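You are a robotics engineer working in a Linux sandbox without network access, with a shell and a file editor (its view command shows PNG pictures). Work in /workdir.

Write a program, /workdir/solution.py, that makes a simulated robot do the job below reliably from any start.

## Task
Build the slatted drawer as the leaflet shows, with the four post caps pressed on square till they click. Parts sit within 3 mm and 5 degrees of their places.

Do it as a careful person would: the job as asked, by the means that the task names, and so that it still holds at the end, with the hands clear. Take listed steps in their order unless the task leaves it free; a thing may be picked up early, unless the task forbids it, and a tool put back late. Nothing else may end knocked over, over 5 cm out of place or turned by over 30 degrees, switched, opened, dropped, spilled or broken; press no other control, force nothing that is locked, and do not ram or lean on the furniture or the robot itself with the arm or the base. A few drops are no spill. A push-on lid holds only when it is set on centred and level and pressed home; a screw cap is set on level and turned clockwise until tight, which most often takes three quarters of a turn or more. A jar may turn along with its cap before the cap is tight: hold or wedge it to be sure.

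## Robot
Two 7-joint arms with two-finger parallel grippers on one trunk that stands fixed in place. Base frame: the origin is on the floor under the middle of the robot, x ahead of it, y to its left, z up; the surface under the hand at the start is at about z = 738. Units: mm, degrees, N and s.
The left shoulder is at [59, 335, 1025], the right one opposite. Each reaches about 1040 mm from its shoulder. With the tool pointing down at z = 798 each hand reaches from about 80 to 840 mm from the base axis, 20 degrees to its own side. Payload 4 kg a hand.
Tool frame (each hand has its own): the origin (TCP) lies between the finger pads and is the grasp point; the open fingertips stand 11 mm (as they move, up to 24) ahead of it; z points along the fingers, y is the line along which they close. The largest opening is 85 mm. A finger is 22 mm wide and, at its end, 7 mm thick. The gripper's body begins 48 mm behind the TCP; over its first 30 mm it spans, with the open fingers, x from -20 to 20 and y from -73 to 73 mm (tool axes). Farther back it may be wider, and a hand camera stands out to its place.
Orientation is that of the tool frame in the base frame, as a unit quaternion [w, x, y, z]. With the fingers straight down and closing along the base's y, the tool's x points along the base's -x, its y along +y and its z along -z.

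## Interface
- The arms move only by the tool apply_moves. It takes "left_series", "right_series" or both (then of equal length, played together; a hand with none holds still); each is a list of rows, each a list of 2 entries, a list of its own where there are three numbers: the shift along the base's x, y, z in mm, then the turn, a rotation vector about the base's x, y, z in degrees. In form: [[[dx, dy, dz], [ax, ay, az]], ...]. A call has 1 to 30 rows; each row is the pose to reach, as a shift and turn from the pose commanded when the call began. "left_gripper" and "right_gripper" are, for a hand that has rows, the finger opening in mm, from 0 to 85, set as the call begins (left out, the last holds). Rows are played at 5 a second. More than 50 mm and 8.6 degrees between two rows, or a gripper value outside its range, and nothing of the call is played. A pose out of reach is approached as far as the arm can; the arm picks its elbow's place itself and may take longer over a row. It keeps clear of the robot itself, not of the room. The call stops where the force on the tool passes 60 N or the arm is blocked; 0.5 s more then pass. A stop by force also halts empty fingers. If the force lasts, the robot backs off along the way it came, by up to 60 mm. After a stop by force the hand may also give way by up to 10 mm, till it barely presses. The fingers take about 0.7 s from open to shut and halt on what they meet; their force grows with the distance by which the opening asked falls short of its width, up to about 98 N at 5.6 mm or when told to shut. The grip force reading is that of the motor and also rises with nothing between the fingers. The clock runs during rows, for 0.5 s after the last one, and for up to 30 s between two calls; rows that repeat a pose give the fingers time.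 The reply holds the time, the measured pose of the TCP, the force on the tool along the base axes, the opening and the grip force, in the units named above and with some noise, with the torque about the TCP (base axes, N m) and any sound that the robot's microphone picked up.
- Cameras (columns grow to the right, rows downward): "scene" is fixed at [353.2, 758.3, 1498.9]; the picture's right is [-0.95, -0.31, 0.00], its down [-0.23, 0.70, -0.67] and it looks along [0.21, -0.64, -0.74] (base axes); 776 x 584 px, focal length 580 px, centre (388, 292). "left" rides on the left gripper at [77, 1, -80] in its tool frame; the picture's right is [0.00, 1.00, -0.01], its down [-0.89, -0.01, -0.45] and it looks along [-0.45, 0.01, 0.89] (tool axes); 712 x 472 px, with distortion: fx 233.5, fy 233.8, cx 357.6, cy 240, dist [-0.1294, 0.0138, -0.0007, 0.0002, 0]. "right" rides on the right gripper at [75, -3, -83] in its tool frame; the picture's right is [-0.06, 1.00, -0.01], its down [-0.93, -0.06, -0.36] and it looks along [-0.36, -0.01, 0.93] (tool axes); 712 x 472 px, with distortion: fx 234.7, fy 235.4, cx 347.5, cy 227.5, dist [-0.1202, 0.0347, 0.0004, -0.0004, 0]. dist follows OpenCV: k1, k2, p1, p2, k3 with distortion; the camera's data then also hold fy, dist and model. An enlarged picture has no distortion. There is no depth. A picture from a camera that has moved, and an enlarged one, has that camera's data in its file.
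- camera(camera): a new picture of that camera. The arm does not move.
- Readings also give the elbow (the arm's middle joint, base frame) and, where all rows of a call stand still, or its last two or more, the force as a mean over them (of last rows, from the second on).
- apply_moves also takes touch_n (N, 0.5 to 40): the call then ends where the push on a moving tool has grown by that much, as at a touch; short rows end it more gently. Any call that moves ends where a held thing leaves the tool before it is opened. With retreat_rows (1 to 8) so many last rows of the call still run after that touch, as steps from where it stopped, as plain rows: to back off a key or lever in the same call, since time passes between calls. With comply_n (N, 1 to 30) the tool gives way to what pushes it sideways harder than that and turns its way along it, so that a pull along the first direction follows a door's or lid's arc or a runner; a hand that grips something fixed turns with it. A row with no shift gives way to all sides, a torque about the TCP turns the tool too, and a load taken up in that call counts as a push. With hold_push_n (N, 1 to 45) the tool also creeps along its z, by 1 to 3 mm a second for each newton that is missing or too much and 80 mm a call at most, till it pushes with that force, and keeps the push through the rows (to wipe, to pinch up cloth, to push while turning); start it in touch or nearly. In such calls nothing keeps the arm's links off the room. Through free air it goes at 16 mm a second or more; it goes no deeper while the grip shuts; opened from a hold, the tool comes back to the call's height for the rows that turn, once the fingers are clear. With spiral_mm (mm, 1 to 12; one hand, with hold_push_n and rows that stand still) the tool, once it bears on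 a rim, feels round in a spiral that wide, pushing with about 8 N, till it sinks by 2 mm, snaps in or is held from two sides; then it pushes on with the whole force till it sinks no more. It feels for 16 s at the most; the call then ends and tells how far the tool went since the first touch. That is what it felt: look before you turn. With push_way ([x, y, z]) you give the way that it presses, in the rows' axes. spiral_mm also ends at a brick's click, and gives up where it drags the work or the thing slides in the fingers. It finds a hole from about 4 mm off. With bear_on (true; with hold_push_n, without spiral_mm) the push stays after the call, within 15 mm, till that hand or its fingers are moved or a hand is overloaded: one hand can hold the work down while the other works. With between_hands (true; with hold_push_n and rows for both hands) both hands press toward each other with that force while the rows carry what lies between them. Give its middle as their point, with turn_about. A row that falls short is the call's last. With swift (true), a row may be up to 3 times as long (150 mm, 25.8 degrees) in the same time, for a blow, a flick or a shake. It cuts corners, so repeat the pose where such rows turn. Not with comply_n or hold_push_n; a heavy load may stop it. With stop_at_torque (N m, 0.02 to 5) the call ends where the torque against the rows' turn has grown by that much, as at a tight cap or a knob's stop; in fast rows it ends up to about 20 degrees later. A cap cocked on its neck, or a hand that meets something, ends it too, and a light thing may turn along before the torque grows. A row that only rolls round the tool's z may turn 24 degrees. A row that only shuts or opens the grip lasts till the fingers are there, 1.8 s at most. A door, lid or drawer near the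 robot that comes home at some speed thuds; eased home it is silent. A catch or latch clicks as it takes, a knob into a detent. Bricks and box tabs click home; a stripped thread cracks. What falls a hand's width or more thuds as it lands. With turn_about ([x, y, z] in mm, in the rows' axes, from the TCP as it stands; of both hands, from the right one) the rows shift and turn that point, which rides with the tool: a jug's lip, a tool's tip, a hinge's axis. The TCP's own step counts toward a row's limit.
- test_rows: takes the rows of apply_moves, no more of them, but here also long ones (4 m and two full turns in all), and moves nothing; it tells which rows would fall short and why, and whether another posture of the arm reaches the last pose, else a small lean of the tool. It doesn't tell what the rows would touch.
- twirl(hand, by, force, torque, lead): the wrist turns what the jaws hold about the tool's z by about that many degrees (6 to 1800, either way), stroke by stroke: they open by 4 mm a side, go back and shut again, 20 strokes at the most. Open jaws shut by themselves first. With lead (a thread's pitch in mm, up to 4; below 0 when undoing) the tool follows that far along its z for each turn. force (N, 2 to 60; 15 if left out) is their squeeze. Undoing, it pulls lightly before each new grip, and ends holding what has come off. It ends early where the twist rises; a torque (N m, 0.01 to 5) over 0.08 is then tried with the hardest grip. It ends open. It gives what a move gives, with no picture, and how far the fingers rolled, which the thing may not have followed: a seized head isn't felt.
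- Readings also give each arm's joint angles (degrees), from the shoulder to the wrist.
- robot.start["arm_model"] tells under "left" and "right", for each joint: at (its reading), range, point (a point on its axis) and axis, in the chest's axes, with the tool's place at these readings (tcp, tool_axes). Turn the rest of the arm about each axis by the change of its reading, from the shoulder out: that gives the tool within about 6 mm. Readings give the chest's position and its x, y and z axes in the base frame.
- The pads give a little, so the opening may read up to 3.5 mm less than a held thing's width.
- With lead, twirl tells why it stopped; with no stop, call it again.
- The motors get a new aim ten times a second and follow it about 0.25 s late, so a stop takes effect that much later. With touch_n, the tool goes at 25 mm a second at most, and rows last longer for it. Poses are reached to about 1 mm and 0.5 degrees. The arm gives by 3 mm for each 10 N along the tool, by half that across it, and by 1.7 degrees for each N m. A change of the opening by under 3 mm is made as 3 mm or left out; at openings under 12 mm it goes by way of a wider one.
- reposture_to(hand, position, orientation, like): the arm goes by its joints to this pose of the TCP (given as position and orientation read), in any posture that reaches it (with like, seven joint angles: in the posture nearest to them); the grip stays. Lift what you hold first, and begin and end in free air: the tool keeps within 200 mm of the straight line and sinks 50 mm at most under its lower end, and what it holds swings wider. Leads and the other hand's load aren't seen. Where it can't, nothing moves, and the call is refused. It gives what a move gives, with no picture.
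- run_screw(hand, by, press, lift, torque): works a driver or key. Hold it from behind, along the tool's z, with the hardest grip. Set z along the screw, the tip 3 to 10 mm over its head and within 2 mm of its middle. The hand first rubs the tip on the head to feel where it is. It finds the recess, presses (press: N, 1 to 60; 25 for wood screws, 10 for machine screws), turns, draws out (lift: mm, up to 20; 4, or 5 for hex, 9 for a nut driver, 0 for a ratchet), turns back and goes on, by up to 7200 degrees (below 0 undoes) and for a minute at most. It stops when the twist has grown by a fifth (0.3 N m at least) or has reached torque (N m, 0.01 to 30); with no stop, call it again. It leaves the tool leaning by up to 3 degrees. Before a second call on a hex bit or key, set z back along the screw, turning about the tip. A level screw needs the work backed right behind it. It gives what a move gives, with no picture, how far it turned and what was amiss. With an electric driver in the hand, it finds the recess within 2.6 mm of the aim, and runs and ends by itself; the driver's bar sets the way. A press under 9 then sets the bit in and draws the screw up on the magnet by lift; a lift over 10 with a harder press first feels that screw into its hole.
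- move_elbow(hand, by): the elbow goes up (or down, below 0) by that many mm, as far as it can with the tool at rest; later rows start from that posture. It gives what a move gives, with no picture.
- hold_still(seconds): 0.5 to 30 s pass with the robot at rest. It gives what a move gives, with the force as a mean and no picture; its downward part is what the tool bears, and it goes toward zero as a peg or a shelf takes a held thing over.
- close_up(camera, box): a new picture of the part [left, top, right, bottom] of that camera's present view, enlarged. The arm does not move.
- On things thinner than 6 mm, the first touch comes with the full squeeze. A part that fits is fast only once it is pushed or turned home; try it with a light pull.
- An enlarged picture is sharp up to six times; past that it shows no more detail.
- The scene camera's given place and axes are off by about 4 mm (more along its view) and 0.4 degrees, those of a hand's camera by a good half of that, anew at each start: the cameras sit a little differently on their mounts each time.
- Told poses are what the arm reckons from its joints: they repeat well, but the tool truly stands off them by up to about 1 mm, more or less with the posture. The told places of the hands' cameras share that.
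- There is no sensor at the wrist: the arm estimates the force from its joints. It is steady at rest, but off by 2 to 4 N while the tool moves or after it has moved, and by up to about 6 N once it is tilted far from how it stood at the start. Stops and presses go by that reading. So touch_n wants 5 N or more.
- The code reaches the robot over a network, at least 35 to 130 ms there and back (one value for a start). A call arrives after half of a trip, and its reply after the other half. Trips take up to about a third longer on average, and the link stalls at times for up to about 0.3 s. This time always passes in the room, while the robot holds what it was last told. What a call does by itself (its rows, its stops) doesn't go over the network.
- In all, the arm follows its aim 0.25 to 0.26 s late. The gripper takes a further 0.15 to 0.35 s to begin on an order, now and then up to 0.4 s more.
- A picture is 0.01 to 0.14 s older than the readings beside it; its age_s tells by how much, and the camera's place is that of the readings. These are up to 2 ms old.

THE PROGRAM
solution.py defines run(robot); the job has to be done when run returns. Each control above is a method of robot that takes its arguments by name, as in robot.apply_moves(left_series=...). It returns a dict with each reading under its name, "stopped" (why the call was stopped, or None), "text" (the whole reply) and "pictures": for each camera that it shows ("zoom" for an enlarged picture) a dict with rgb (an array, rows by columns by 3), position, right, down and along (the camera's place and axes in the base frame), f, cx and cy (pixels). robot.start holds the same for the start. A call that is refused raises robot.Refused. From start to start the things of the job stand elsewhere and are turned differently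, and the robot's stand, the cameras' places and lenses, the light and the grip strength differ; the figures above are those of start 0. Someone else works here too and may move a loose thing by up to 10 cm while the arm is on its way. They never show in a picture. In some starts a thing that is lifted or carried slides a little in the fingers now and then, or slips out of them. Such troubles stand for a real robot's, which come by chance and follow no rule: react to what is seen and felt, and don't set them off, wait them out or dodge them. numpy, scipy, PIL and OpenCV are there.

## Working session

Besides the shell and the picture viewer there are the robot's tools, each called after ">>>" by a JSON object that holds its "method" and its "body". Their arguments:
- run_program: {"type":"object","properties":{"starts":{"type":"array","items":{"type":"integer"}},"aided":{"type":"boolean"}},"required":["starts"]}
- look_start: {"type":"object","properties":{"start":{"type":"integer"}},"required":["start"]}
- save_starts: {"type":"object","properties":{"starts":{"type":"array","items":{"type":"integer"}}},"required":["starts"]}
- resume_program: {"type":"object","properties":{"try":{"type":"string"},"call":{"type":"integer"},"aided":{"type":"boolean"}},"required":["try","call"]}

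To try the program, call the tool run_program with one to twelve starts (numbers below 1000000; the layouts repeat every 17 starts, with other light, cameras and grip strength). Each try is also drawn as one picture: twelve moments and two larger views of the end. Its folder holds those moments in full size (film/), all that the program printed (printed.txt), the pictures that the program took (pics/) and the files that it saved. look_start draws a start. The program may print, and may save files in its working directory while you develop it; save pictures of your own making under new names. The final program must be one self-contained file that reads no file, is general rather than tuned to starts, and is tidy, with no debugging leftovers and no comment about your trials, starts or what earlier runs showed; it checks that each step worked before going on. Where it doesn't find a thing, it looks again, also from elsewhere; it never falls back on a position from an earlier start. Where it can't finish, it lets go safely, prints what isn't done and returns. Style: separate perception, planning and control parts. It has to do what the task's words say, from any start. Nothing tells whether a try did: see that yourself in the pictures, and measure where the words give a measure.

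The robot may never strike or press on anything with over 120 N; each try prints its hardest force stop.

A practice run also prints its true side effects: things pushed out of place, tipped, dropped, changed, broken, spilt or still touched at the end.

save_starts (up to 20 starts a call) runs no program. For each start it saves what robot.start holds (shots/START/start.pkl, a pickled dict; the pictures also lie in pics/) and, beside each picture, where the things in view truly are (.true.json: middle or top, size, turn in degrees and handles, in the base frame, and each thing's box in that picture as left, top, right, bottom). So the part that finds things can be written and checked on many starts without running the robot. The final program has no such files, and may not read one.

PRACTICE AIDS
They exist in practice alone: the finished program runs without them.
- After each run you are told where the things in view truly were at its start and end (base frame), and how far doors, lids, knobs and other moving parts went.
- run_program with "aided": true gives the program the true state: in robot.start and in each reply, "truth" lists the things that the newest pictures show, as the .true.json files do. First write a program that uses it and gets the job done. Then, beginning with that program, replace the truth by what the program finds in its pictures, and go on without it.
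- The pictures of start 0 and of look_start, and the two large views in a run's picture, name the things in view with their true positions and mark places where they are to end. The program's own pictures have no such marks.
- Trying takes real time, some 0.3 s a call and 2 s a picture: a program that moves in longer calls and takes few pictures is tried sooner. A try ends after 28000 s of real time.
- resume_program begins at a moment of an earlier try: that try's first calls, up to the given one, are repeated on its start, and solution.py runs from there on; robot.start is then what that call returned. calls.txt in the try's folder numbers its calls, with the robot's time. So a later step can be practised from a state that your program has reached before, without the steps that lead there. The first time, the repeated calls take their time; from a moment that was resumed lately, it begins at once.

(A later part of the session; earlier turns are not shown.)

```bash
cd /workdir && cat src/c_perception.py
```

```text
# ======================================================================================
# Perception
# ======================================================================================

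TABLE_AREA = ((170, -780), (1010, 840))
MAP_CELL = 2.0


def ramp(value, zero, one):
    return np.clip((value - zero) / (one - zero), 0, 1)


def likeness(rgb, material):
    """How much colours look like a material, from 0 to 1, whatever the exposure."""
    log = np.log(rgb + 5)
    red, yellow = log[..., 0] - log[..., 1], log[..., 1] - log[..., 2]
    if material == "wood":
        return ramp(yellow, 0.15, 0.3) * ramp(red, -0.15, 0) * ramp(yellow - red, -0.12, 0.05)
    if material == "red":
        return ramp(red, 0.18, 0.33) * ramp(1.5 * red - yellow, -0.12, 0.08)
    if material == "brown":
        return ramp(red + yellow, 0.25, 0.5)
    if material == "green":
        return ramp(red, -0.1, -0.3) * ramp(yellow, 0.02, 0.15)
    if material == "black":
        return ramp(red + yellow, -0.2, -0.05) * ramp(red, 0.42, 0.28) * ramp(yellow, 0.5, 0.33)
    if material == "table":
        return ramp(red + yellow, 0.3, 0.1) * ramp(yellow, 0.25, 0.1)
    return ramp(red + yellow, -0.15, -0.02) * ramp(red + yellow, 0.6, 0.4)


def camera_pose(picture):
    axes = np.column_stack([picture[name] for name in ("right", "down", "along")])
    return frame(picture["position"], Rotation.from_matrix(axes).as_matrix())


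@dataclass(eq=False)
class Mount:
    """How a hand's camera really sits, relative to the place that is told."""
    correction: np.ndarray = field(default_factory=lambda: np.eye(4))


class View:
    """An undistorted picture from a hand's camera, with the tool's pose when it was taken."""

    def __init__(self, picture, mount, tool, gap):
        self.rgb = cv2.GaussianBlur(np.asarray(picture["rgb"], np.float32), (0, 0), 0.6)
        self.told = camera_pose(picture)
        self.focal = picture["f"]
        self.centre = np.array([picture["cx"], picture["cy"]]) - 0.5
        self.size = np.array(self.rgb.shape[1::-1])
        self.mount, self.tool = mount, tool
        self.fingers = [box.placed(tool) for box in finger_boxes(gap)]
        self._free = None

    @property
    def pose(self):
        return self.told @ self.mount.correction

    def pixels(self, points, pose=None):
        local = carry(inverse(self.pose if pose is None else pose), points)
        depth = np.maximum(local[..., 2:], 1e-3)
        return np.clip(self.centre + self.focal * local[..., :2] / depth, -9e3, 9e3)

    def colours(self, pixels):
        return cv2.remap(self.rgb, pixels.astype(np.float32), None, cv2.INTER_LINEAR,
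                         borderMode=cv2.BORDER_REPLICATE)

    def shows(self, points, screens, pose=None):
        """Which points are in the picture and hidden neither by the fingers nor by `screens`."""
        pose = self.pose if pose is None else pose
        pixels = self.pixels(points, pose)
        seen = np.all((pixels > 4) & (pixels < self.size - 5), axis=-1)
        for box in self.fingers:
            seen[seen] = ~box.hides(pose[:3, 3], points[seen], 1.0)
        for box in screens:
            seen[seen] = ~box.hides(pose[:3, 3], points[seen], -0.3)
        return seen

    def free(self, pixels):
        """1 where pixels show the room, fading to 0 at the fingers and the picture's border."""
        if self._free is None:
            grid = np.stack(np.meshgrid(*(np.arange(0, n, 8) for n in self.size)), axis=-1)
            rays = np.dstack([(grid - self.centre) / self.focal, np.ones(grid.shape[:2])])
            seen = self.shows(carry(self.pose, 400 * rays), []).astype(np.float32)
            self._free = cv2.erode(seen, np.ones((3, 3)))
        return cv2.remap(self._free, (pixels / 8).astype(np.float32), None, cv2.INTER_LINEAR)


# ---- Fitting models to the edges in pictures -----------------------------------------

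def edge_points(bodies, spacing):
    """Points along the bodies' edges: place, direction, face normals, radius, length, material."""
    rows, materials = [], []
    for body in bodies:
        rotation = body.pose[:3, :3]
        for edge in body.shape.edges:
            length = norm(edge.end - edge.start) - 3
            count = int(np.ceil(length / spacing))
            way = unit(edge.end - edge.start)
            places = edge.start + np.outer(1.5 + (np.arange(count) + 0.5) * length / count, way)
            rest = [*rotation @ way, *rotation @ edge.normals[0], *rotation @ edge.normals[1],
                    edge.radius, length / count]
            rows.append(np.hstack([carry(body.pose, places * body.scale), np.tile(rest, (count, 1))]))
            materials += [body.shape.material] * count
    return np.vstack(rows), np.array(materials)


def edge_profiles(view, pose, samples, screens, taps):
    """Scans a picture across the visible model edges, at the offsets `taps`.

    Returns, for each sample: its place, the direction of the scan, the length of edge that it
    stands for, the size of a pixel there, and the edge strength at each tap.
    """
    rows, materials = samples
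    eye = pose[:3, 3]
    sight = unit(eye - rows[:, :3])
    facing = np.stack([(rows[:, 6:9] * sight).sum(1), (rows[:, 9:12] * sight).sum(1)])
    keep = (facing.max(0) > 0.03) & (norm(np.cross(rows[:, 3:6], sight)) > 0.12)
    keep[keep] = view.shows(rows[keep, :3], screens, pose)
    if keep.sum() < 4:
        return None
    rows, materials, sight = rows[keep], materials[keep], sight[keep]
    crease = facing.min(0)[keep] > 0.03
    along, corner, radius = rows[:, 3:6], rows[:, 6:9] + rows[:, 9:12], rows[:, 12:13]
    across = np.cross(along, sight)
    length = rows[:, 13] * norm(across) * np.where(crease & (radius[:, 0] > 0), 0.35, 1)
    across = unit(across) * np.where((across * corner).sum(1) < 0, -1, 1)[:, None]
    places = rows[:, :3] + radius * (np.where(crease[:, None], unit(corner), across) - corner)

    pixel = 1 / norm(view.pixels(places + across, pose) - view.pixels(places, pose))
    scan = places[:, None] + taps[:, None] * across[:, None]
    stride = along[:, None] * np.clip(2 * pixel, 0.5, 1.2)[:, None, None]
    rgb = sum(view.colours(view.pixels(scan + k * stride, pose)) for k in (-1, 0, 1)) / 3
    step = taps[1] - taps[0]
    blur = max(np.median(pixel), 0.22) / step
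    rgb = cv2.GaussianBlur(rgb, (0, 1), 0.7 * blur)
    level = cv2.GaussianBlur(rgb.mean(axis=2), (0, 1), 8 * blur) + 20
    contrast = norm(np.gradient(rgb, axis=1)) * 2 * blur / level
    inside = np.roll(rgb, int(np.ceil(2 * blur)), axis=1)
    for material in set(materials):
        own = materials == material
        like = cv2.GaussianBlur(likeness(inside[own], material), (0, 1), 2 * blur)
        contrast[own] *= ramp(like, -0.08, 0.45)
    return places, across, length, pixel, contrast / (contrast + 0.2)


@dataclass
class Scan:
    """Edge strengths across model edges, and how the unknowns shift those edges."""
    slopes: np.ndarray
    length: np.ndarray
    pixel: np.ndarray
    strength: np.ndarray
    taps: np.ndarray

    def best_on_grid(self, reach):
        """The shift and turn, within `reach`, that lays most of the model on edges."""
        lever = np.percentile(np.abs(self.slopes[:, :6]), 95, axis=0)
        stride = max(1.0, np.median(self.pixel))
        ticks = [np.linspace(-r, r, 2 * min(int(np.ceil(r * arm / stride)), 10) + 1)
                 for r, arm in zip(reach, lever)]
        grid = np.stack(np.meshgrid(*ticks), axis=-1).reshape(-1, 6)
        step = self.taps[1] - self.taps[0]
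        some = np.unique(np.linspace(0, len(self.length) - 1, 500).astype(int))
        wide = cv2.dilate(self.strength[some], np.ones((1, int(stride / step) | 1)))
        wide = cv2.GaussianBlur(wide, (0, 1), 0.3 * stride / step)
        index = np.rint((grid @ self.slopes[some, :6].T - self.taps[0]) / step).astype(int)
        score = wide[np.arange(len(some)), np.clip(index, 0, len(self.taps) - 1)] @ self.length[some]
        return grid[np.argmax(score * (1 - 0.02 * norm(grid / np.maximum(reach, 1e-6))))]

    def nearest_edges(self, expected, width):
        """Offset and strength of the likeliest edge near each sample's expected offset."""
        s, row = self.strength, np.arange(len(self.length))
        peaks = s[:, 1:-1] * ((s[:, 1:-1] >= s[:, :-2]) & (s[:, 1:-1] > s[:, 2:]))
        near = np.exp(-0.5 * ((self.taps[1:-1] - expected[:, None]) / width[:, None]) ** 2)
        k = np.argmax(peaks * near, axis=1) + 1
        bend = np.minimum(s[row, k - 1] - 2 * s[row, k] + s[row, k + 1], -1e-6)
        fine = np.clip(0.5 * (s[row, k - 1] - s[row, k + 1]) / bend, -0.5, 0.5)
        return self.taps[k] + fine * (self.taps[1] - self.taps[0]), peaks[row, k - 1]

    def solve(self, so_far, prior):
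        """Robust least squares. Returns the unknowns' change and spread, and the edges' support."""
        change, tolerance = np.zeros(len(prior)), np.maximum(0.55, self.pixel)
        scaled = self.slopes * prior
        for widen in (2.5, 2.0, 1.5, 1.0, 1.0):
            expected = self.slopes @ change
            offset, strength = self.nearest_edges(expected, widen * tolerance)
            miss = np.abs(offset - expected) / (widen * tolerance)
            weight = (ramp(strength, 0.1, 0.6) * np.clip(1 - (miss / 2) ** 2, 0, 1) ** 2
                      * self.length / 25 / (0.35 * tolerance) ** 2)
            spread = np.linalg.inv((scaled.T * weight) @ scaled + np.eye(len(prior)))
            change = prior * (spread @ ((scaled.T * weight) @ offset - so_far / prior))
        support = np.average(ramp(strength, 0.1, 0.3) * ramp(miss, 1.6, 0.8), weights=self.length)
        return change, prior * np.sqrt(np.diag(spread)), support


@dataclass
class Fit:
    """`motion` takes the bodies to where they are seen; `support` is the share of edges found."""
    motion: np.ndarray
    growth: float = 1.0
    support: float = 0.0
    spread: np.ndarray = field(default_factory=lambda: np.full(6, np.inf))
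    corrections: dict = field(default_factory=dict)


def twist(values):
    return frame(values[:3], turn(values[3:6]))


def twist_slopes(pose, places, across):
    """How far edges shift for each mm along and each degree about the axes of `pose`."""
    rotation = pose[:3, :3]
    return np.hstack([across @ rotation,
                      np.radians(np.cross(places - pose[:3, 3], across) @ rotation)])


def fit(bodies, views, sigma, reach=None, others=(), pivot=None, growth=0.0, mounts=()):
    """Moves `bodies`, as one, onto their edges in `views`.

    `sigma` is the doubt in their pose and `reach` the range that is searched, both as shifts
    and turns in the frame `pivot`. `others` may hide them. With `growth`, their size is fitted
    too, and so are the corrections of the cameras in `mounts`.
    """
    pivot = bodies[0].pose if pivot is None else pivot
    wobble = 0.4 if len(views) > 1 else 0.0
    prior = np.maximum(1e-6, [*sigma, growth, *([2.5] * 3 + [0.3] * 3) * len(mounts),
                              *[wobble] * (3 * len(views))])
    unknowns = np.zeros(len(prior))
    of_mount = {mount: slice(7 + 6 * i, 13 + 6 * i) for i, mount in enumerate(mounts)}
    first = 7 + 6 * len(mounts)
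    of_view = [slice(first + 3 * i, first + 3 * i + 3) for i in range(len(views))]
    spacing = np.clip(max(norm(body.bounds().half) for body in bodies) / 25, 1.5, 6)
    near = [box for other in others if norm(other.middle() - bodies[0].middle()) < 330
            for box in other.boxes()]

    def scan(span):
        motion = pivot @ twist(unknowns) @ inverse(pivot)
        moved = [Body(b.kind, motion @ b.pose, b.scale * (1 + unknowns[6])) for b in bodies]
        samples = edge_points(moved, spacing)
        screens = [box for body in moved for box in body.boxes()] + near
        step = np.clip(0.6 * min(norm(view.pose[:3, 3] - moved[0].middle()) / view.focal
                                 for view in views), max(0.15, span / 70), 0.7)
        taps, parts = np.arange(-span, span, step), []
        for view, own in zip(views, of_view):
            mount = of_mount.get(view.mount)
            pose = shifted(view.pose @ twist(unknowns[mount]) if mount else view.pose, unknowns[own])
            profiles = edge_profiles(view, pose, samples, screens, taps)
            if profiles:
                places, across = profiles[:2]
                slopes = np.zeros((len(places), len(prior)))
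                slopes[:, :6] = twist_slopes(shifted(pivot, pivot[:3, :3] @ unknowns[:3]), places, across)
                slopes[:, 6] = ((places - moved[0].pose[:3, 3]) * across).sum(1)
                slopes[:, own] = -across
                if mount:
                    slopes[:, mount] = -twist_slopes(pose, places, across)
                parts.append((slopes, *profiles[2:]))
        return Scan(*map(np.concatenate, zip(*parts)), taps) if parts else None

    if reach is not None:
        lever = max(norm(body.bounds().corners() - pivot[:3, 3]).max() for body in bodies)
        coarse = scan(4 + norm(reach[:3]) + lever * np.radians(norm(reach[3:])))
        if coarse:
            unknowns[:6] = coarse.best_on_grid(np.array(reach, float))
    for _ in range(4):
        fine = scan(7.0)
        if fine is None:
            return Fit(np.eye(4))
        change, spread, support = fine.solve(unknowns, prior)
        unknowns += change
        if np.abs(fine.slopes @ change).max() < 0.7:
            break
    return Fit(pivot @ twist(unknowns) @ inverse(pivot), 1 + unknowns[6], support, spread[:6],
               {mount: mount.correction @ twist(unknowns[own]) for mount, own in of_mount.items()})


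def fit_resting(bodies, views, others, shift=6.0, yaw=4.0, height=0.7, **options):
    """Fits bodies that can only have slid and turned on what they stand on."""
    pivot = upright(*bodies[0].middle(), yaw_of(bodies[0].pose))
    return fit(bodies, views, (shift, shift, height, 0.1, 0.1, yaw),
               (shift, shift, height if height > 2 else 0, 0, 0, yaw), others, pivot, **options)


def groove_turn(post, views, others):
    """The quarter turn that lays the model's grooves on the notches in the post's top.

    Returns that turn and how clearly it beats the next best.
    """
    patch = np.array([(x, y, 0) for x in (-1.5, 0, 1.5) for y in (-2, 0, 2)])
    quarters = [turn(90 * k * Z) for k in range(4)]
    spots = np.array([(patch + (9.5, y, POST_HEIGHT)) @ q.T for y in (0, 9.3) for q in quarters])
    spots = carry(post.pose, spots * post.scale)
    stud = Box.spanning((-4.7, 4.7), (-4.7, 4.7), (POST_HEIGHT, POST_HEIGHT + STUD))
    screens = [stud.placed(post.pose, post.scale)] + [other.bounds() for other in others]
    total, weights = np.zeros(4), np.full(4, 1e-6)
    for view in views:
        seen = view.shows(spots, screens)
        if seen[4:].sum() >= len(patch):
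            log = np.log(view.colours(view.pixels(spots)) + 10)
            unlike = np.minimum(norm(log[:4] - np.median(log[4:][seen[4:]], axis=0)), 1.0)
            sharp = (view.focal / norm(view.pose[:3, 3] - spots[0, 0])) ** 2
            total += sharp * (unlike * seen[:4]).sum(1)
            weights += sharp * seen[:4].sum(1)
    notch = (total + 0.4e-6) / weights
    pairs = notch + np.roll(notch, -1)
    return 90 * np.argmax(pairs), np.diff(np.sort(pairs))[-1]


# ---- Finding things on the table -----------------------------------------------------

def plan_map(views, height, area, cue, tall=False):
    """A cue's value over the plane at `height`, from the views that look most steeply on it.

    The flanks of `tall` things look like their tops, so for those all views have to agree.
    """
    xs, ys = (np.arange(low, high, MAP_CELL) for low, high in zip(*area))
    cells = np.stack([*np.meshgrid(xs, ys, indexing="ij"), np.full((len(xs), len(ys)), height)], -1)
    total, weights, agreed = np.zeros(cells.shape[:2]), np.full(cells.shape[:2], 1e-6), 1.0
    for view in views:
        pixels, sight = view.pixels(cells), view.pose[:3, 3] - cells
        free, steep = view.free(pixels), sight[..., 2] ** 2 / (sight ** 2).sum(-1)
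        if free.any():
            value = cue(view.colours(pixels), view)
            total += free * steep ** 5 * value
            weights += free * steep ** 5
            if tall:
                solid = cv2.morphologyEx(value, cv2.MORPH_CLOSE, np.ones((7, 7)))
                agreed *= 1 - 0.5 * free * ramp(steep, 0.15, 0.4) * (1 - solid)
    return (agreed * total / weights).astype(np.float32), cells


def cue_for(material):
    """What tells a material from its surroundings on a plan map."""
    def table_colour(view):
        some = view.rgb[::6, ::6].reshape(-1, 3)
        table = some[(likeness(some, "table") > 0.9) & (some[:, 2] > 40)]
        return np.median(table if len(table) > 50 else some, axis=0)

    def cue(rgb, view):
        if material == "black":
            dark = ramp(np.log((rgb[..., 2] + 5) / (table_colour(view)[2] + 5)), 0.2, -0.8)
            return dark * (0.3 + 0.7 * likeness(rgb, material))
        bright = np.log((rgb[..., 0] + 5) / (table_colour(view)[0] + 5))
        if material == "white":
            return likeness(rgb, material) * ramp(bright, 0.1, 0.45)
        if material == "wood":
            return likeness(rgb, material) * ramp(bright, -0.4, 0.9)
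        return likeness(rgb, material)
    return cue


def footprint_kernel(half, yaw):
    """Weighs a turned rectangle against a border along its sides and its ends."""
    slack = max(0.0, 0.25 * (half[1] - 30))
    border = 9 + 2 * slack
    count = int((norm(half) + border) / MAP_CELL) + 2
    cells = np.stack(np.meshgrid(*[np.arange(-count, count + 1) * MAP_CELL] * 2, indexing="ij"), -1)
    beyond = np.abs(cells @ turn(yaw * Z)[:2, :2]) - half
    within = ramp(beyond, MAP_CELL / 2, -MAP_CELL / 2)
    beside = ramp(beyond, border + MAP_CELL, border) - ramp(beyond - slack, MAP_CELL / 2, -MAP_CELL / 2)
    zones = (within[..., 0] * within[..., 1], within[..., 0] * beside[..., 1],
             beside[..., 0] * within[..., 1])
    ends = 0.5 if half[0] < 2 * half[1] else 0.25
    return sum(share * zone / zone.sum() for share, zone in zip((1, ends - 1, -ends), zones))


def footprint_peaks(values, cells, half, count, allowed=True):
    """The likeliest places and yaws of a rectangle on a plan map, best first."""
    period = 90 if np.isclose(*half) else 180
    yaws = np.arange(0, period, np.clip(np.degrees(max(3.5, half[1] / 12) / half[0]), 2, 10))
    best, best_yaw = np.full(values.shape, -np.inf, np.float32), np.zeros(values.shape)
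    for yaw in yaws:
        score = cv2.filter2D(values, -1, footprint_kernel(half, yaw).astype(np.float32),
                             borderType=cv2.BORDER_REPLICATE)
        best_yaw[score > best] = yaw
        best = np.maximum(best, score)
    best = np.where(allowed, best, -np.inf)
    for _ in range(count):
        at = np.unravel_index(np.argmax(best), best.shape)
        if best[at] < 0.08:
            return
        yield cells[at], best_yaw[at]
        local = (cells - cells[at])[..., :2] @ turn(best_yaw[at] * Z)[:2, :2]
        best[np.all(np.abs(local) < half + 8, axis=-1)] = -np.inf


def within(outline, places):
    """How far places lie inside a convex, anticlockwise outline."""
    sides = unit(np.roll(outline, -1, axis=0) - outline)
    inward = np.column_stack([-sides[:, 1], sides[:, 0]])
    return (places[..., :2] @ inward.T - (outline * inward).sum(1)).min(axis=-1)


def find_table(views, height, inside):
    """The outline of the table top that surrounds the place `inside`."""
    values, cells = plan_map(views, height, TABLE_AREA, lambda rgb, view: likeness(rgb, "table"))
    solid = cv2.morphologyEx(np.uint8(cv2.blur(values, (7, 7)) > 0.5), cv2.MORPH_OPEN, np.ones((11, 11)))
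    labels = cv2.connectedComponents(solid)[1]
    around = np.unique(labels[(norm(cells[..., :2] - inside[:2]) < 300) & (labels > 0)])
    if not len(around):
        return np.array(rectangle(*np.ptp(TABLE_AREA, axis=0) / 2, *np.mean(TABLE_AREA, axis=0)))
    return cv2.convexHull(np.float32(cells[np.isin(labels, around)][:, :2]))[:, 0]


def find(model, views, known, count, outline):
    """Finds up to `count` bodies that rest as `model` does within `outline`, besides the `known`."""
    corners = model.bounds().corners()
    half, middle = np.ptp(corners[:, :2], axis=0) / 2, model.middle()
    standing = model.pose[2, 2] > 0.9
    crest = {POST: STUD, LONG: EAR, SHORT: EAR}.get(model.kind, 0) * model.scale * standing
    values, cells = plan_map(views, model.top() - crest, TABLE_AREA, cue_for(model.shape.material),
                             standing and model.kind in (POST, DIVIDER))
    flips = (0, 180) if not standing else (0, 90, 180, 270) if model.kind == POST else (0,)
    allowed = within(outline, cells) > 0
    for other in known:
        allowed &= other.bounds().distance(cells - 2 * Z) > 3
    found = {}
    for place, yaw in footprint_peaks(values, cells, half, 2 * count + 10, allowed):
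        for flip in flips:
            body = model.at(upright(*place[:2], 0, yaw + flip) @ shifted(model.pose, -middle * (X + Y)))
            rivals = [other for other in found if other.bounds().distance(body.middle()) < 10]
            others = [other for other in (*known, *found) if other not in rivals]
            result = fit_resting([body], views, others, 6, min(25, 350 / half[0]))
            merit = result.support - 0.15 * result.spread[:2].max()
            DEBUG("find", model.kind, np.round(place), round(yaw + flip), round(result.support, 2), np.round(result.spread[:2], 1))
            if merit > max([0.48] + [found[other] for other in rivals]):
                found = {other: found[other] for other in found if other not in rivals}
                found[body.at(result.motion @ body.pose)] = merit
        if sum(merit > 0.68 for merit in found.values()) >= count:
            break
    return sorted(found, key=found.get, reverse=True)[:count]


def find_bottom(views, table, scale, height_doubt, growth):
    """Finds the drawer bottom; its height and size are fitted within the given doubts."""
    values, cells = plan_map(views, table + PLATE * scale, TABLE_AREA,
                             lambda rgb, view: likeness(rgb, "wood"))
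    best, best_support = None, 0.45
    for place, yaw in footprint_peaks(values, cells, scale * np.array([130, 85]), 3):
        for size in np.unique(scale + growth * np.array([-1, -0.5, 0, 0.5, 1])):
            body = Body(BOTTOM, upright(*place, yaw), size)
            result = fit_resting([body], views, (), 12, 3, height_doubt, growth=growth)
            if result.support > best_support:
                best = Body(BOTTOM, result.motion @ body.pose, size * result.growth)
                best_support = result.support
        if best_support > 0.6:
            break
    return best


def find_leaflet(views, table):
    """Finds the leaflet by its lower edge, where white paper meets the table."""
    values, cells = plan_map(views, table + 3, ((500, -600), (1200, 700)), cue_for("white"))
    ticks = np.arange(-125, 126) * MAP_CELL
    grid = np.stack(np.meshgrid(ticks, ticks, indexing="ij"), -1)
    guesses = []
    for yaw in range(-45, 46, 3):
        back, aside = np.moveaxis(grid @ turn(yaw * Z)[:2, :2], -1, 0)
        paper = (back > 0) & (back < 14) & (np.abs(aside) < 195)
        before = (back < 0) & (back > -14) & (np.abs(aside) < 195)
        beside = (back > 0) & (back < 14) & (np.abs(np.abs(aside) - 230) < 15)
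        kernel = paper / paper.sum() - 0.7 * before / before.sum() - 0.3 * beside / beside.sum()
        score = cv2.filter2D(values, -1, kernel.astype(np.float32), borderType=cv2.BORDER_REPLICATE)
        at = np.unravel_index(np.argmax(score), score.shape)
        guesses.append((score[at], upright(*cells[at], yaw)))
    score, pose = max(guesses, key=lambda guess: guess[0])
    pose = pose @ frame(rotation=turn(-LEAFLET_SLOPE * Y))
    fits = [(fit([Body(LEAFLET, pose, size)], views, (6, 20, 6, 2, 3, 2), (3, 20, 3, 0, 0, 0), growth=0.02), size)
            for size in (0.94, 0.97, 1.0, 1.03, 1.06)]
    result, size = max(fits, key=lambda pair: pair[0].support)
    DEBUG("leaflet", round(float(score), 2), np.round([f.support for f, _ in fits], 2), round(size * result.growth, 2), round(angle_between((result.motion @ pose)[:3, 2], Z), 1))
    return Body(LEAFLET, result.motion @ pose, size * result.growth) if score > 0.3 else None
```

```bash
cd /workdir && cat src/d_scene.py src/e_planning.py
```

```text
# ---- Keeping track of the scene ------------------------------------------------------

def stands_in(part, spot):
    offset = carry(inverse(spot.pose), part.pose[:3, 3])
    return np.all(np.abs(offset) < (8 if part.kind in (POST, CAP) else 40, 8, 20))


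class Scene:
    """What is known of the table and of the things on it."""

    def __init__(self):
        self.bodies, self.built = [], {}
        self.bottom, self.scale = None, 1.0
        self.table, self.outline = 738.0, None

    def set_bottom(self, bottom):
        self.bodies = [bottom] + [body for body in self.bodies if body is not self.bottom]
        self.bottom, self.table, self.scale = bottom, bottom.foot(), bottom.scale

    def loose(self, kind):
        return [body for body in self.bodies if body.kind == kind and body not in self.built.values()]

    def group(self, body):
        """What `body` stands in, followed by all that stands in that."""
        base = body.base or body
        return [base] + [other for other in self.bodies if other.base is base]

    def apart_from(self, bodies):
        return [body for body in self.bodies if body not in bodies]

    def move(self, bodies, motion):
        for body in bodies:
            body.pose = motion @ body.pose

    def calibrate(self, views, mounts, top):
        """Fits the cameras' mounts and the kit's size to the bottom, whose `top` was felt.

        Each view alone puts the bottom somewhere; the mounts' shifts and the size that
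        reconcile these places are the start for a fit to all views at once.
        """
        count = 4 + 3 * len(mounts)
        rows = [np.eye(count)[2:3] * 3, np.eye(count)[3:] / 4]
        values, yaws = [[3 * top], np.zeros(count - 3)], []
        for view in views:
            if view.shows(self.bottom.bounds().outline(20), []).mean() > 0.55:
                alone = fit([self.bottom], [view], (9, 9, 9, 0.1, 0.1, 1), (12, 12, 15, 0, 0, 0))
                seen = alone.motion @ self.bottom.pose
                DEBUG("  alone", round(alone.support, 2), MOTION(alone.motion, self.bottom))
                if alone.support > 0.6:
                    rows.append(np.column_stack([np.eye(3), view.pose[:3, 3] - seen[:3, 3],
                                                 *[-view.pose[:3, :3] * (view.mount is m) for m in mounts]]))
                    values.append(seen[:3, 3])
                    yaws.append(wrap(yaw_of(seen) - yaw_of(self.bottom.pose)))
        if len(yaws) < 4:
            return False
        rows, values, weights = np.vstack(rows), np.concatenate(values), 1.0
        for _ in range(6):
            answer = np.linalg.lstsq((rows.T * weights).T, values * weights)[0]
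            weights = 1 / np.sqrt(1 + ((rows @ answer - values) / 2) ** 2)
        for mount, shift in zip(mounts, answer[4:].reshape(-1, 3)):
            mount.correction = mount.correction @ frame(shift)
        guess = Body(BOTTOM, upright(*answer[:2], top, yaw_of(self.bottom.pose) + np.median(yaws)),
                     self.scale * (1 + answer[3]))
        DEBUG("calibration start", round(guess.scale, 4), np.round(answer, 1), "top", top)
        fine = fit([guess], views, (5, 5, 0.3, 0, 0, 2), growth=0.03, mounts=mounts)
        for mount, correction in fine.corrections.items():
            mount.correction = correction
        self.set_bottom(Body(BOTTOM, fine.motion @ guess.pose, guess.scale * fine.growth))
        DEBUG("calibration", round(self.scale, 4), round(self.table, 1), round(fine.support, 2), *[TWIST(m.correction) for m in mounts], CHECK(self.bottom), TRUESCALE())
        return fine.support > 0.45

    def track(self, body, views, screens=()):
        """Follows a small shift of the group that `body` belongs to. False if it isn't there."""
        group = self.group(body)
        self.move(group, frame((self.table - group[0].foot()) * Z))
        result = fit_resting(group, views, [*self.apart_from(group), *screens], 6, 3 if group[1:] else 6)
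        DEBUG("  track", group[0].kind, round(result.support, 2), MOTION(result.motion, body), np.round(result.spread[:3], 1), SHOW(views, group, result.motion, screens))
        if result.support > 0.4:
            self.move(group, result.motion)
        return result.support > 0.4

    def pinpoint(self, part, views):
        """Fits one loose part closely. False if it isn't there."""
        if not self.track(part, views):
            return False
        others = self.apart_from([part])
        slide = 6 if part.kind in (LONG, SHORT, DIVIDER) else 1.5
        result = fit([part], views, (slide, 1.5, 0, 0, 0, 3), (slide, 1.5, 0, 0, 0, 9 / slide), others)
        DEBUG("  pinpoint", part.kind, round(result.support, 2), MOTION(result.motion, part), np.round(result.spread[:2], 1), CHECK(part.at(result.motion @ part.pose)))
        if result.support > 0.45:
            self.move([part], result.motion)
        return result.support > 0.45

    def take_stock(self, views):
        """Keeps what is still where it was, and searches `views` for the rest."""
        if self.outline is None:
            self.outline = find_table(views, self.table, self.bottom.middle())
        for base in [body for body in self.bodies if body.base is None and body.kind != LEAFLET]:
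            if not self.track(base, views) and base is not self.bottom:
                self.bodies = self.apart_from(self.group(base))
        for kind in FIXTURE_FOR:
            self.search(kind, views)
        for post in self.loose(POST):
            if post.base is None:
                post.pose = post.pose @ upright(0, 0, 0, groove_turn(post, views, self.apart_from([post]))[0])
        for kind in (HOLDER, LONG_RACK, SHORT_RACK):
            parts = [body for body in self.bodies if FIXTURE_FOR.get(body.kind) == kind and not body.base]
            if parts:
                self.find_fixture(kind, parts, views)
        self.search(CAP, views)
        DEBUG("stock", *["\n   " + body.kind + " " + CHECK(body) for body in self.bodies])

    def search(self, kind, views):
        missing = KIT[kind] - sum(body.kind == kind for body in self.bodies)
        if missing:
            model = Body(kind, upright(0, 0, self.table + REST_HEIGHT[kind] * self.scale), self.scale)
            self.bodies += find(model, views, self.bodies, missing, self.outline)

    def find_fixture(self, kind, parts, views):
        """Places the holder or rack in which `parts` stand."""
        first, model = parts[0], Body(kind, np.eye(4), self.scale)
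        if kind == HOLDER and parts[1:]:
            yaws = [heading(max((part.pose[:3, 3] - first.pose[:3, 3] for part in parts), key=norm))]
        else:
            yaws = yaw_of(first.pose) + np.array([0, 90] if kind == HOLDER else [0])
        guesses = []
        for yaw, slot in itertools.product(yaws, slots_of(model, first.kind)):
            guess = model.at(upright(*first.pose[:2, 3], self.table, yaw) @ upright(*-slot.pose[:2, 3], 0))
            inside = {part: spot for part in parts for spot in slots_of(guess, part.kind)
                      if stands_in(part, spot)}
            result = fit_resting([guess], views, self.bodies, 6, 2, 0)
            self.move([guess], result.motion)
            guesses.append((len(inside) + result.support, guess, inside))
        score, fixture, inside = max(guesses, key=lambda guess: guess[0])
        DEBUG("fixture", kind, round(score, 2), *[np.round(carry(inverse(fixture.pose), part.pose[:3, 3]) / self.scale, 1) for part in inside])
        self.bodies.append(fixture)
        for part, spot in inside.items():
            part.spot = spot

    def vacant(self, spots):
        return [spot for spot in spots
                if not any(stands_in(part, spot) for part in self.group(spot.base)[1:])]

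    def free_places(self, near, radius, count):
        """Places on the table, between the known things and `radius` clear of them."""
        outline = cv2.convexHull(np.float32([body.pose[:2, 3] for body in self.bodies]))
        grid = np.array([(x, y, self.table + 10) for x in range(260, 720, 20) for y in range(-500, 520, 20)
                         if cv2.pointPolygonTest(outline, (x, y), False) >= 0]).reshape(-1, 3)
        clear = np.min([body.bounds().distance(grid) for body in self.bodies], axis=0)
        places = []
        for place in sorted(grid[clear > radius], key=lambda place: norm(place[:2] - near[:2])):
            if len(places) < count and all(norm(place - other) > 80 for other in places):
                places.append(place)
        return [place[:2] for place in places]

    def stopovers(self, seat):
        """Where a part on its way to `seat` can be set down and gripped anew."""
        if seat.kind == POST:
            sockets = building_steps(self.bottom)[0] + [
                slot for holder in self.loose(HOLDER) for slot in slots_of(holder, POST)]
            return [spot for socket in self.vacant(sockets) for spot in socket.turns(90)]
        if seat.kind == CAP:
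            return [spot for place in self.free_places(np.array([450, seat.pose[1, 3] / 2]), 45, 4)
                    for spot in Spot(CAP, None, upright(*place, self.table), 0).turns(45)]
        step = [spot for step in building_steps(self.bottom) for spot in step
                if spot.kind == seat.kind and spot.depth == seat.depth]
        return [spot for other in self.vacant(step) for spot in other.turns(180)]


# ======================================================================================
# Planning
# ======================================================================================

ROW_SHIFT, ROW_TURN = 42.0, 7.8     # the longest row in free air
HOVER = 16.0                        # a carried part waits this far over its opening
LOOK = 22.0                         # the fingertips wait this far over a part


class Arm:
    """What one arm can reach, judged in its elbow-up posture."""
    UPPER, FORE, HAND = 420.8, 314.4, 309.5
    FAR, NEAR, ZENITH = 724.0, 275.0, 370.0

    def __init__(self, side, start):
        self.sign = 1 if side == "left" else -1
        self.shoulder = np.add(start["arm_model"][side]["point"][1], start["chest position"])

    def wrist(self, pose):
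        return pose[:3, 3] - self.HAND * pose[:3, 2] - self.shoulder

    def posture(self, pose):
        """The seven joint angles."""
        wrist, upper, fore = self.wrist(pose), self.UPPER, self.FORE
        span = np.clip(norm(wrist), upper - fore + 1, upper + fore - 1)
        rise = np.degrees(np.arccos((upper ** 2 + span ** 2 - fore ** 2) / (2 * upper * span)))
        bend = np.degrees(np.arccos((span ** 2 - upper ** 2 - fore ** 2) / (2 * upper * fore)))
        pitch = angle_between(Z, wrist) - rise
        rest = turn(-(pitch + bend) * Y) @ turn(-heading(wrist) * Z) @ pose[:3, :3]
        return np.array([-self.sign * heading(wrist), pitch, 0, bend, self.sign * heading(rest[:, 2]),
                         angle_between(Z, rest[:, 2]), -self.sign * heading(rest[2])])

    def span(self, height):
        """How near and how far from the shoulder's axis the wrist may be at a height.

        The near limit also keeps the upper arm off the vertical, where the shoulder would flip.
        """
        far, near, zenith = (np.sqrt(max(radius ** 2 - rise ** 2, 0)) for radius, rise in (
            (self.FAR, height), (self.NEAR, height), (self.ZENITH, height - self.UPPER)))
        return max(near, zenith), far

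    def clamp(self, pose):
        """The nearest pose at the same height that is in reach."""
        wrist = self.wrist(pose)
        out = wrist * (X + Y)
        return shifted(pose, unit(out) * np.clip(norm(out), *self.span(wrist[2])) - out)

    def strain(self, pose):
        """A cost that grows toward the arm's limits and is infinite beyond them."""
        wrist = self.wrist(pose)
        near, far = self.span(wrist[2])
        slack = min(norm(wrist[:2]) - near, far - norm(wrist[:2]))
        if slack < 0:
            return np.inf
        swivel, bend, roll = np.abs(self.posture(pose)[4:])
        if swivel > 110 or not 15 < bend < 111 or roll > 152:
            return np.inf
        return 2 * ramp(slack, 25, 0) + 2 * ramp(roll, 110, 152) + 2 * ramp(bend, 30, 15)

    def poses_between(self, start, goal, roll):
        """Closely spaced poses that keep the last joint, now at `roll`, within its range."""
        def coordinates(pose, roll):
            lean, spin = lean_and_spin(pose[:3, :3])
            near = heading(self.wrist(pose)) - self.sign * roll
            return np.array([*pose[:3, 3], *lean, near + wrap(spin - near)])

        a, b = coordinates(start, roll), coordinates(goal, self.posture(goal)[6])
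        count = int(max(norm(b[:3] - a[:3]) / 30, norm(b[3:] - a[3:]) / 8)) + 2
        return [tool_pose(c[:3], c[6], c[3:6]) for c in np.linspace(a, b, count)]


class Solid:
    """Boxes, with points along their edges, for measuring clearances."""

    def __init__(self, boxes):
        self.boxes = boxes
        self.extents = np.array([np.sort(box.corners(), axis=0)[[0, -1]] for box in boxes])
        self.points = np.vstack([box.outline(np.clip(box.half.min() / 2, 4, 12)) for box in boxes])

    @staticmethod
    def hand(gap, held=None):
        """A hand and what it holds, in the tool frame."""
        return Solid(finger_boxes(gap) + HOUSING_BOXES + (held.boxes() if held else []))

    def clearance(self, other, pose, enough=30.0):
        """The least distance, up to `enough`, to `other` placed at `pose`."""
        for solid, points in ((self, carry(pose, other.points)), (other, carry(inverse(pose), self.points))):
            low, high = solid.extents[:, 0] - max(enough, 0), solid.extents[:, 1] + max(enough, 0)
            points = points[np.all((points > low.min(axis=0)) & (points < high.max(axis=0)), axis=1)]
            if len(points):
                near = np.all((points.max(axis=0) > low) & (points.min(axis=0) < high), axis=1)
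                enough = min([enough] + [solid.boxes[k].distance(points).min() for k in np.flatnonzero(near)])
        return enough


def room_of(bodies):
    return Solid([box for body in bodies
                  for box in (body.boxes() if body.kind in (POST, LONG, SHORT) else [body.bounds()])])


def plan_route(arm, start, goal, roll, hull, room, floor):
    """Poses up, across and down again, with `hull` above `floor` and clear of `room`."""
    across = arm.poses_between(start, goal, roll)
    arch = np.sin(np.linspace(0, np.pi, len(across)))
    routes = []
    for rise, pull in ((0, 0), (40, 0), (0, 90), (40, 160), (90, 60), (150, 0), (150, 120)):
        lifts = [max(0, floor + rise - carry(pose, hull.points)[:, 2].min()) for pose in across]
        route = [raised(start, lift) for lift in np.arange(25, lifts[0] - 10, 25)]
        route += [shifted(pose, lift * Z - pull * bow * X) for pose, lift, bow in zip(across, lifts, arch)]
        route += [raised(goal, lift) for lift in np.arange(25, lifts[-1] - 10, 25)[::-1]]
        route = [arm.clamp(pose) for pose in route]
        wanted = min(room.clearance(hull, pose, 25.0) for pose in (start, goal)) if room else 0
        spare = min(room.clearance(hull, pose) for pose in route) - wanted if room else 0
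        routes.append((spare, route + [goal]))
        if spare > -1:
            break
    return max(routes, key=lambda pair: pair[0])[1]


def pace(path):
    """Rows along a path that start and end gently."""
    steps = [max(np.divide(difference(a, b), (ROW_SHIFT, ROW_TURN))) for a, b in zip(path, path[1:])]
    marks = np.cumsum([0, *steps]) + 1e-6 * np.arange(len(path))
    for count in itertools.count(1):
        speeds = np.minimum(1, 0.35 * np.minimum(np.arange(count) + 1, count - np.arange(count)))
        if speeds.sum() >= marks[-1]:
            break
    places = np.interp(np.cumsum(speeds) / speeds.sum() * marks[-1], marks, np.arange(len(path)))
    return [blend(path[int(at)], path[int(np.ceil(at))], at % 1) for at in places]


@dataclass
class Grip:
    """A way to hold a part: the tool's pose in the part's frame."""
    pose: np.ndarray
    width: float
    opening: float
    cost: float


GRIP_FLOOR = {POST: 68.0, LONG: 22.0, SHORT: 22.0, DIVIDER: 54.0, CAP: 2.5}
GRIP_WIDTH = {POST: 26.0, LONG: 8.0, SHORT: 8.0, DIVIDER: 8.0, CAP: 30.0}
GRIP_OFFSETS = {LONG: (35, 0, 65, -35), SHORT: (0, 22, -22), DIVIDER: (0, 22, -22)}
PAD = 11.0      # half a finger's width


def grips_on(part):
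    """Grips from above, tilted about the line along which the fingers close."""
    width, own = GRIP_WIDTH[part.kind] * part.scale, Solid(part.at(np.eye(4)).boxes())
    housing = Solid(HOUSING_BOXES)
    spins = (0, 180) if part.kind in GRIP_OFFSETS else (0, 90, 180, 270)
    grips = []
    for spin, tilt, (rank, offset) in itertools.product(
            spins, (0, 10, -10, 20, -20, 30, -30, 40, -40), enumerate(GRIP_OFFSETS.get(part.kind, (0,)))):
        lean = turn(tilt * Y)
        level = GRIP_FLOOR[part.kind] * part.scale + PAD * np.abs(lean[2]).sum()
        pose = (upright(0, 0, level, spin) @ frame(offset * part.scale * X, lean @ FINGERS_DOWN)
                @ frame((PAD - fingertip(width)) * Z))
        if own.clearance(housing, pose) > 5:
            grips.append(Grip(pose, width, width + (14 if width < 15 else 18), rank + (tilt / 12) ** 2))
    return grips


def clear_height(spot):
    """How far over `spot` a part is free of it."""
    return HOVER + (spot.depth * spot.base.scale if spot and spot.base else 0)


@dataclass
class Transfer:
    hand: object
    part: Body
    grip: Grip
    spot: Spot
    seat: Spot      # the seat that this fills; None for a stopover
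    cost: float


class Planner:
    """Chooses hands, grips and, where no grip serves at both ends, a place to regrip."""
    REGRIP_COST = 10.0

    def __init__(self, scene, hands, kind):
        self.scene, self.hands, self.kind = scene, hands, kind
        self.grips = grips_on(Body(kind, np.eye(4), scene.scale))
        self.open = Solid.hand(self.grips[0].opening)
        self.shut = Solid(finger_boxes(self.grips[0].width))
        self.rooms, self.crowdings, self.tables = {}, {}, {}

    def crowding(self, tool, part):
        """A cost that grows as the hand at `tool` nears things other than `part`."""
        key = (tuple(np.round(tool[:3], 2).flat), part)
        if key not in self.crowdings:
            if part not in self.rooms:
                self.rooms[part] = room_of(self.scene.apart_from([part]))
            clear = min(self.rooms[part].clearance(hull, tool) for hull in (self.open, self.shut))
            low = carry(tool, self.open.points)[:, 2].min() - self.scene.table
            self.crowdings[key] = 12 / clear if clear > 2 and low > 0.5 else np.inf
        return self.crowdings[key]

    def strains(self, pose, lift):
        """For each hand and grip, the cost of holding a part at `pose` and `lift` higher."""
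        return np.array([[grip.cost + max(hand.arm.strain(raised(pose @ grip.pose, up)) for up in (0, lift))
                          for grip in self.grips] for hand in self.hands])

    def costs(self, pose, lift, part):
        key = (pose.tobytes(), part)
        if key not in self.tables:
            table = self.strains(pose, lift)
            for k in np.flatnonzero(np.isfinite(table).any(axis=0)):
                table[:, k] += self.crowding(pose @ self.grips[k].pose, part)
            self.tables[key] = table
        return self.tables[key]

    def pick_costs(self, part):
        return self.costs(part.pose, max(clear_height(part.spot), 55), part)

    def put_costs(self, spot):
        return self.costs(spot.pose, max(clear_height(spot), 45), None)

    def transfer(self, part, spot, seat=None, rest=0.0):
        costs = self.pick_costs(part) + self.put_costs(spot) + rest
        hand, grip = np.unravel_index(np.argmin(costs), costs.shape)
        return Transfer(self.hands[hand], part, self.grips[grip], spot, seat, costs.min())

    def first_transfer(self, part, seat, regrip):
        """The first transfer on the cheapest way of `part` to `seat`."""
        goals = seat.turns(part.shape.symmetry)
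        ways = [self.transfer(part, goal, seat) for goal in goals]
        if regrip and min(way.cost for way in ways) > self.REGRIP_COST + self.pick_costs(part).min():
            ends = np.min([self.put_costs(goal) for goal in goals], axis=0)
            for stop in self.scene.stopovers(seat):
                onward = (self.put_costs(stop) + ends).min() + self.REGRIP_COST
                ways.append(self.transfer(part, stop, None, onward))
        return min(ways, key=lambda way: way.cost)

    def next_transfers(self, parts, seats):
        """Shares `parts` out among `seats`; returns the first transfer toward each."""
        chosen = []
        for regrip in (False, True) if parts else ():
            ways = [[self.first_transfer(part, seat, regrip) for seat in seats] for part in parts]
            pairs = linear_sum_assignment([[min(way.cost, 1e3) ** 2 for way in row] for row in ways])
            chosen = [ways[i][k] for i, k in zip(*pairs)]
            if max(way.cost for way in chosen) < 1.5 * self.REGRIP_COST:
                break
        return [way for way in chosen if np.isfinite(way.cost)]


def slide_motions(start, goal):
    """Motions that take a body step by step from one upright pose to another."""
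    shift, yaw = goal[:2, 3] - start[:2, 3], wrap(yaw_of(goal) - yaw_of(start))
    shares = np.linspace(0, 1, int(max(norm(shift) / 5, abs(yaw) / 2)) + 2)[1:]
    return [shifted(start @ upright(0, 0, 0, share * yaw), [*share * shift, 0]) @ inverse(start)
            for share in shares]


def rack_place(scene, hands, farthest):
    """Where to slide the rack so that its `farthest` part is in reach; None if it can stay."""
    group, planner = scene.group(farthest), Planner(scene, hands, farthest.kind)
    rack, room, load = group[0], room_of(scene.apart_from(group)), room_of(group)
    best, best_cost = None, planner.strains(farthest.pose, 55).min() - 7
    for distance, yaw in itertools.product(range(0, 140, 10), (0, 8, -8, 16, -16, 24, -24, 32, -32)):
        pose = rack.pose @ upright(0, -distance * np.sign(rack.pose[0, 1]), 0, yaw)
        motions, cost = slide_motions(rack.pose, pose), distance / 60 + abs(yaw) / 12
        if cost < best_cost:
            cost += planner.strains(motions[-1] @ farthest.pose, 55).min()
        if cost < best_cost and min(room.clearance(load, motion) for motion in motions[::-3]) > 5:
            best, best_cost = pose, cost
    return best
```

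```bash
cd /workdir && cat dev/tail.py dev/replay.py dev/build.sh dev/ed.py dev/lib.py; ls runs/009_start12 runs/009_start12/pics | head -30
```

```text
# ---------------- development harness ----------------
import pickle, time, traceback, os
_state = dict(t=0, n=0, truth=[], pic=0)
_log = None
def DEBUG(*a):
    print('%3d %6.1f' % (_state['n'], _state['t']), *a, file=_log, flush=True)
def TWIST(T): return '[%.1f %.1f %.1f | %.1f %.1f %.1f]' % (*T[:3, 3], *turn_vector(T[:3, :3]))
def MOTION(M, body): return TWIST(frame(carry(M, body.middle()) - body.middle(), M[:3, :3]))
def CHECK(body):
    T = [t for t in _state['truth'] if t['name'] == body.kind]
    if T:
        t = min(T, key=lambda t: norm(body.middle() - t['centre']))
        if norm(body.middle() - t['centre']) < 28:
            return 'err(%.1f %.1f %.1f, %.1f tilt %s)' % (*(body.middle() - t['centre']), wrap(yaw_of(body.pose) - t['yaw'], body.shape.symmetry), t['tilt'])
    return 'at(%.0f %.0f %.0f, %.0f)' % (*body.middle(), yaw_of(body.pose))
def TRUESCALE(): return ['true %.4f %s' % (sum(t['size'][:2]) / 430, t['foot_top_z']) for t in _state['truth'] if t['name'] == BOTTOM]
def SHOW(*a): return ''
_plain = ('left_', 'right_', 'chest', 't:', 'left joints allow', 'right joints allow')
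class Taped:
    def __init__(s, robot):
        s.robot = robot; s.start = robot.start; s.Refused = robot.Refused; s.tape = open('tape.pkl', 'wb'); s.keep('start', {}, robot.start)
    def keep(s, name, kw, r):
        r = dict(r); r['pictures'] = {k: dict(p, rgb=cv2.imencode('.png', np.asarray(p['rgb'], 'u1'))[1]) for k, p in r.get('pictures', {}).items()}
        if name == 'close_up': r['snap'] = snapshot()
        pickle.dump((name, kw, r), s.tape); s.tape.flush(); note(name, kw, r)
    def __getattr__(s, name):
        def call(**kw):
            try: r = getattr(s.robot, name)(**kw)
            except s.Refused as e:
                DEBUG('REFUSED', name, e); pickle.dump((name, kw, str(e)), s.tape); raise
            s.keep(name, kw, r); return r
        return call
def snapshot():
    import sys
    f = sys._getframe(); names = []; B = None; loc = {}
    while f:
        if isinstance(f.f_locals.get('self'), Builder):
            B = f.f_locals['self']; names.append(f.f_code.co_name)
            for k in ('part', 'spot'):
                if k in f.f_locals: loc.setdefault(k, f.f_locals[k])
        f = f.f_back
    if B is None: return None
    S = B.scene; ix = lambda b: S.bodies.index(b) if b in S.bodies else None
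    sp = lambda s: s and (s.kind, ix(s.base), s.local.copy(), s.depth)
    return dict(where=names, table=S.table, scale=S.scale, outline=S.outline, part=ix(loc.get('part')), spot=sp(loc.get('spot')),
                bodies=[(b.kind, b.pose.copy(), b.scale, sp(b.spot), b in S.built.values()) for b in S.bodies],
                hands={h.side: (h.mount.correction.copy(), h.load and (h.load.kind, h.load.pose.copy()), h.pose, h.gap) for h in B.hands})
def note(name, kw, r):
    _state['n'] += name != 'start'; _state['t'] = r.get('t', _state['t'])
    if r.get('truth'): _state['truth'] = r['truth']
    odd = [l for l in r['text'].split('\n') if l and not l.startswith(_plain) and 'as much as was asked' not in l]
    if name not in ('close_up', 'camera', 'start') and (odd or name != 'apply_moves'): DEBUG('   !', name, ' / '.join(odd)[:300])
_run = run
def run(robot):
    global _log
    _log = open('log.txt', 'w'); c0 = time.process_time()
    try: _run(Taped(robot))
    except Exception: DEBUG(traceback.format_exc()); print(traceback.format_exc()[-300:])
    DEBUG('END cpu', round(time.process_time() - c0))
# usage: replay.py RUN [call numbers to draw,...]  -> re-runs src against the taped replies
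exec(open('/workdir/dev/lib.py').read())
_t=open('/workdir/dev/tail.py').read();exec(_t[:_t.index('_run = run')])
def load_tape(run):
    T=[];f=open(f'/workdir/runs/{run}/tape.pkl','rb')
    while True:
        try: T.append(pickle.load(f))
        except EOFError: return T
def decode(r):
    r=dict(r);r['pictures']={k:dict(p,rgb=cv2.imdecode(p['rgb'],1)) for k,p in r['pictures'].items()};return r
class End(BaseException): pass
class Fake:
    class Refused(Exception): pass
    def __init__(s,run): s.T=load_tape(run);s.start=decode(s.T[0][2]);s.i=0;_state['n']=0;s.stop=len(s.T)-1
    def __getattr__(s,name):
        def call(**kw):
            s.i+=1
            if s.i>s.stop: raise End('tape ended')
            n,k,r=s.T[s.i]
            if n!=name: raise End(f'diverged at {s.i}: {n} vs {name}')
            if isinstance(r,str): raise s.Refused(r)
            note(n,k,r);return decode(r)
        return call
IMS=[];WANT=set()
def SHOW(views,bodies,motion,screens=()):
    if _state['n'] in WANT:
        for v in views[:2]:
            K=float(os.environ.get('K',1));bb=[b.at(motion@b.pose) for b in bodies];im=draw(v,bb,screens,K)
            if K>1:
                u,w=np.int32(np.array(eval(os.environ.get('C','(356,200)')))*K);im=im[max(w-237,0):,max(u-356,0):]
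            c=np.zeros((475,712,3),'u1');im=im[:475,:712];c[:im.shape[0],:im.shape[1]]=im;cv2.putText(c,'%d %s'%(_state['n'],bodies[0].kind),(5,20),0,.7,(255,0,0),2);IMS.append(c)
    return ''
_log=sys.stdout
if sys.argv[0].endswith('replay.py'):
    R=Fake(sys.argv[1]);WANT=set(eval(sys.argv[2]+',')) if len(sys.argv)>2 else set()
    if WANT: R.stop=max(WANT)
    B=Builder(R)
    try: B.build()
    except (End,Trouble) as e: print('END',e)
    if IMS: mont(IMS,min(len(IMS),3 if len(IMS)!=4 else 2),600 if len(IMS)>4 else 712)
def snaps(run):
    """yields (call, where, scene, view, load, part, spot, truth)"""
    from types import SimpleNamespace as NS
    for i,(n,k,r) in enumerate(load_tape(run)):
        if n!='close_up' or isinstance(r,str) or not r.get('snap') or k['camera']=='scene': continue
        s=r['snap'];S=Scene();S.table,S.scale,S.outline=s['table'],s['scale'],s['outline'];S.bodies=[Body(*b[:3]) for b in s['bodies']]
        sp=lambda t:t and Spot(t[0],None if t[1] is None else S.bodies[t[1]],t[2],t[3])
        for b,t in zip(S.bodies,s['bodies']):
            b.spot=sp(t[3])
            if t[4]: S.built[b.spot]=b
            if b.kind==BOTTOM: S.bottom=b
        c,l,tool,gap=s['hands'][k['camera']];_state['truth']=r.get('truth') or [];_state['n']=i
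        yield NS(i=i,where=s['where'],S=S,side=k['camera'],mk=lambda r=r,c=c,tool=tool,gap=gap:View(decode(r)['pictures']['zoom'],Mount(c),tool,gap),gap=gap,load=l and Body(*l,S.scale),part=None if s['part'] is None else S.bodies[s['part']],spot=sp(s['spot']),truth=r.get('truth'),raw=s)
#!/bin/bash
# build.sh -> final solution.py ; build.sh dev [extra] -> with the development harness
cd /workdir
if [ "$1" = dev ]; then cat src/*.py dev/tail.py ${2:+dev/$2.py} > solution.py; else cat src/*.py | grep -v '^ *DEBUG(' > solution.py; fi
python3 -c "compile(open('solution.py').read(),'solution.py','exec')" && wc -l solution.py
def sub(p,*pairs):
    s=open(p).read()
    for a,b in zip(pairs[::2],pairs[1::2]):
        assert s.count(a)==1,(p,a,s.count(a));s=s.replace(a,b)
    open(p,'w').write(s)
def between(p,a,b,new):
    s=open(p).read();i=s.index(a);j=s.index(b,i) if b else len(s);open(p,'w').write(s[:i]+new+s[j:])
import glob,sys,pickle,time,os
def DEBUG(*a):
    if os.environ.get('V'): print('   ',*a)
for f in sorted(glob.glob('/workdir/src/*.py')): exec(compile(open(f).read(),f,'exec'))
from PIL import Image
def draw(view,bodies,others=(),k=1):
    im=cv2.resize((255*(view.rgb/255)**.8).astype('u1'),None,fx=k,fy=k,interpolation=cv2.INTER_CUBIC)
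    if not bodies: return im
    rows,_=edge_points(bodies,2.0);sight=unit(view.pose[:3,3]-rows[:,:3])
    ok=np.maximum((rows[:,6:9]*sight).sum(1),(rows[:,9:12]*sight).sum(1))>0
    P=rows[ok,:3];P=P[view.shows(P,[b for o in [*bodies,*others] for b in o.boxes()])]
    for u,v in ((view.pixels(P)+.5)*k-.5).round().astype(int): im[v,u]=(0,255,255)
    return im
def mont(ims,nc,w,out='dev/m.jpg'):
    h=int(w*ims[0].shape[0]/ims[0].shape[1]);ims=[cv2.resize(i,(w,h),interpolation=cv2.INTER_AREA) if i.shape[1]!=w else i for i in ims]
    while len(ims)%nc: ims.append(ims[0]*0)
    Image.fromarray(np.vstack([np.hstack(ims[i:i+nc]) for i in range(0,len(ims),nc)])).save(out,quality=92)
runs/009_start12:
calls.txt
film
film.png
log.txt
pics
printed.txt
solution.py
tape.pkl

runs/009_start12/pics:
000_left.json
000_left.png
000_right.json
000_right.png
000_scene.json
000_scene.png
005_zoom.json
005_zoom.png
008_zoom.json
008_zoom.png
010_zoom.json
010_zoom.png
012_zoom.json
012_zoom.png
015_zoom.json
015_zoom.png
017_zoom.json
017_zoom.png
019_zoom.json
```

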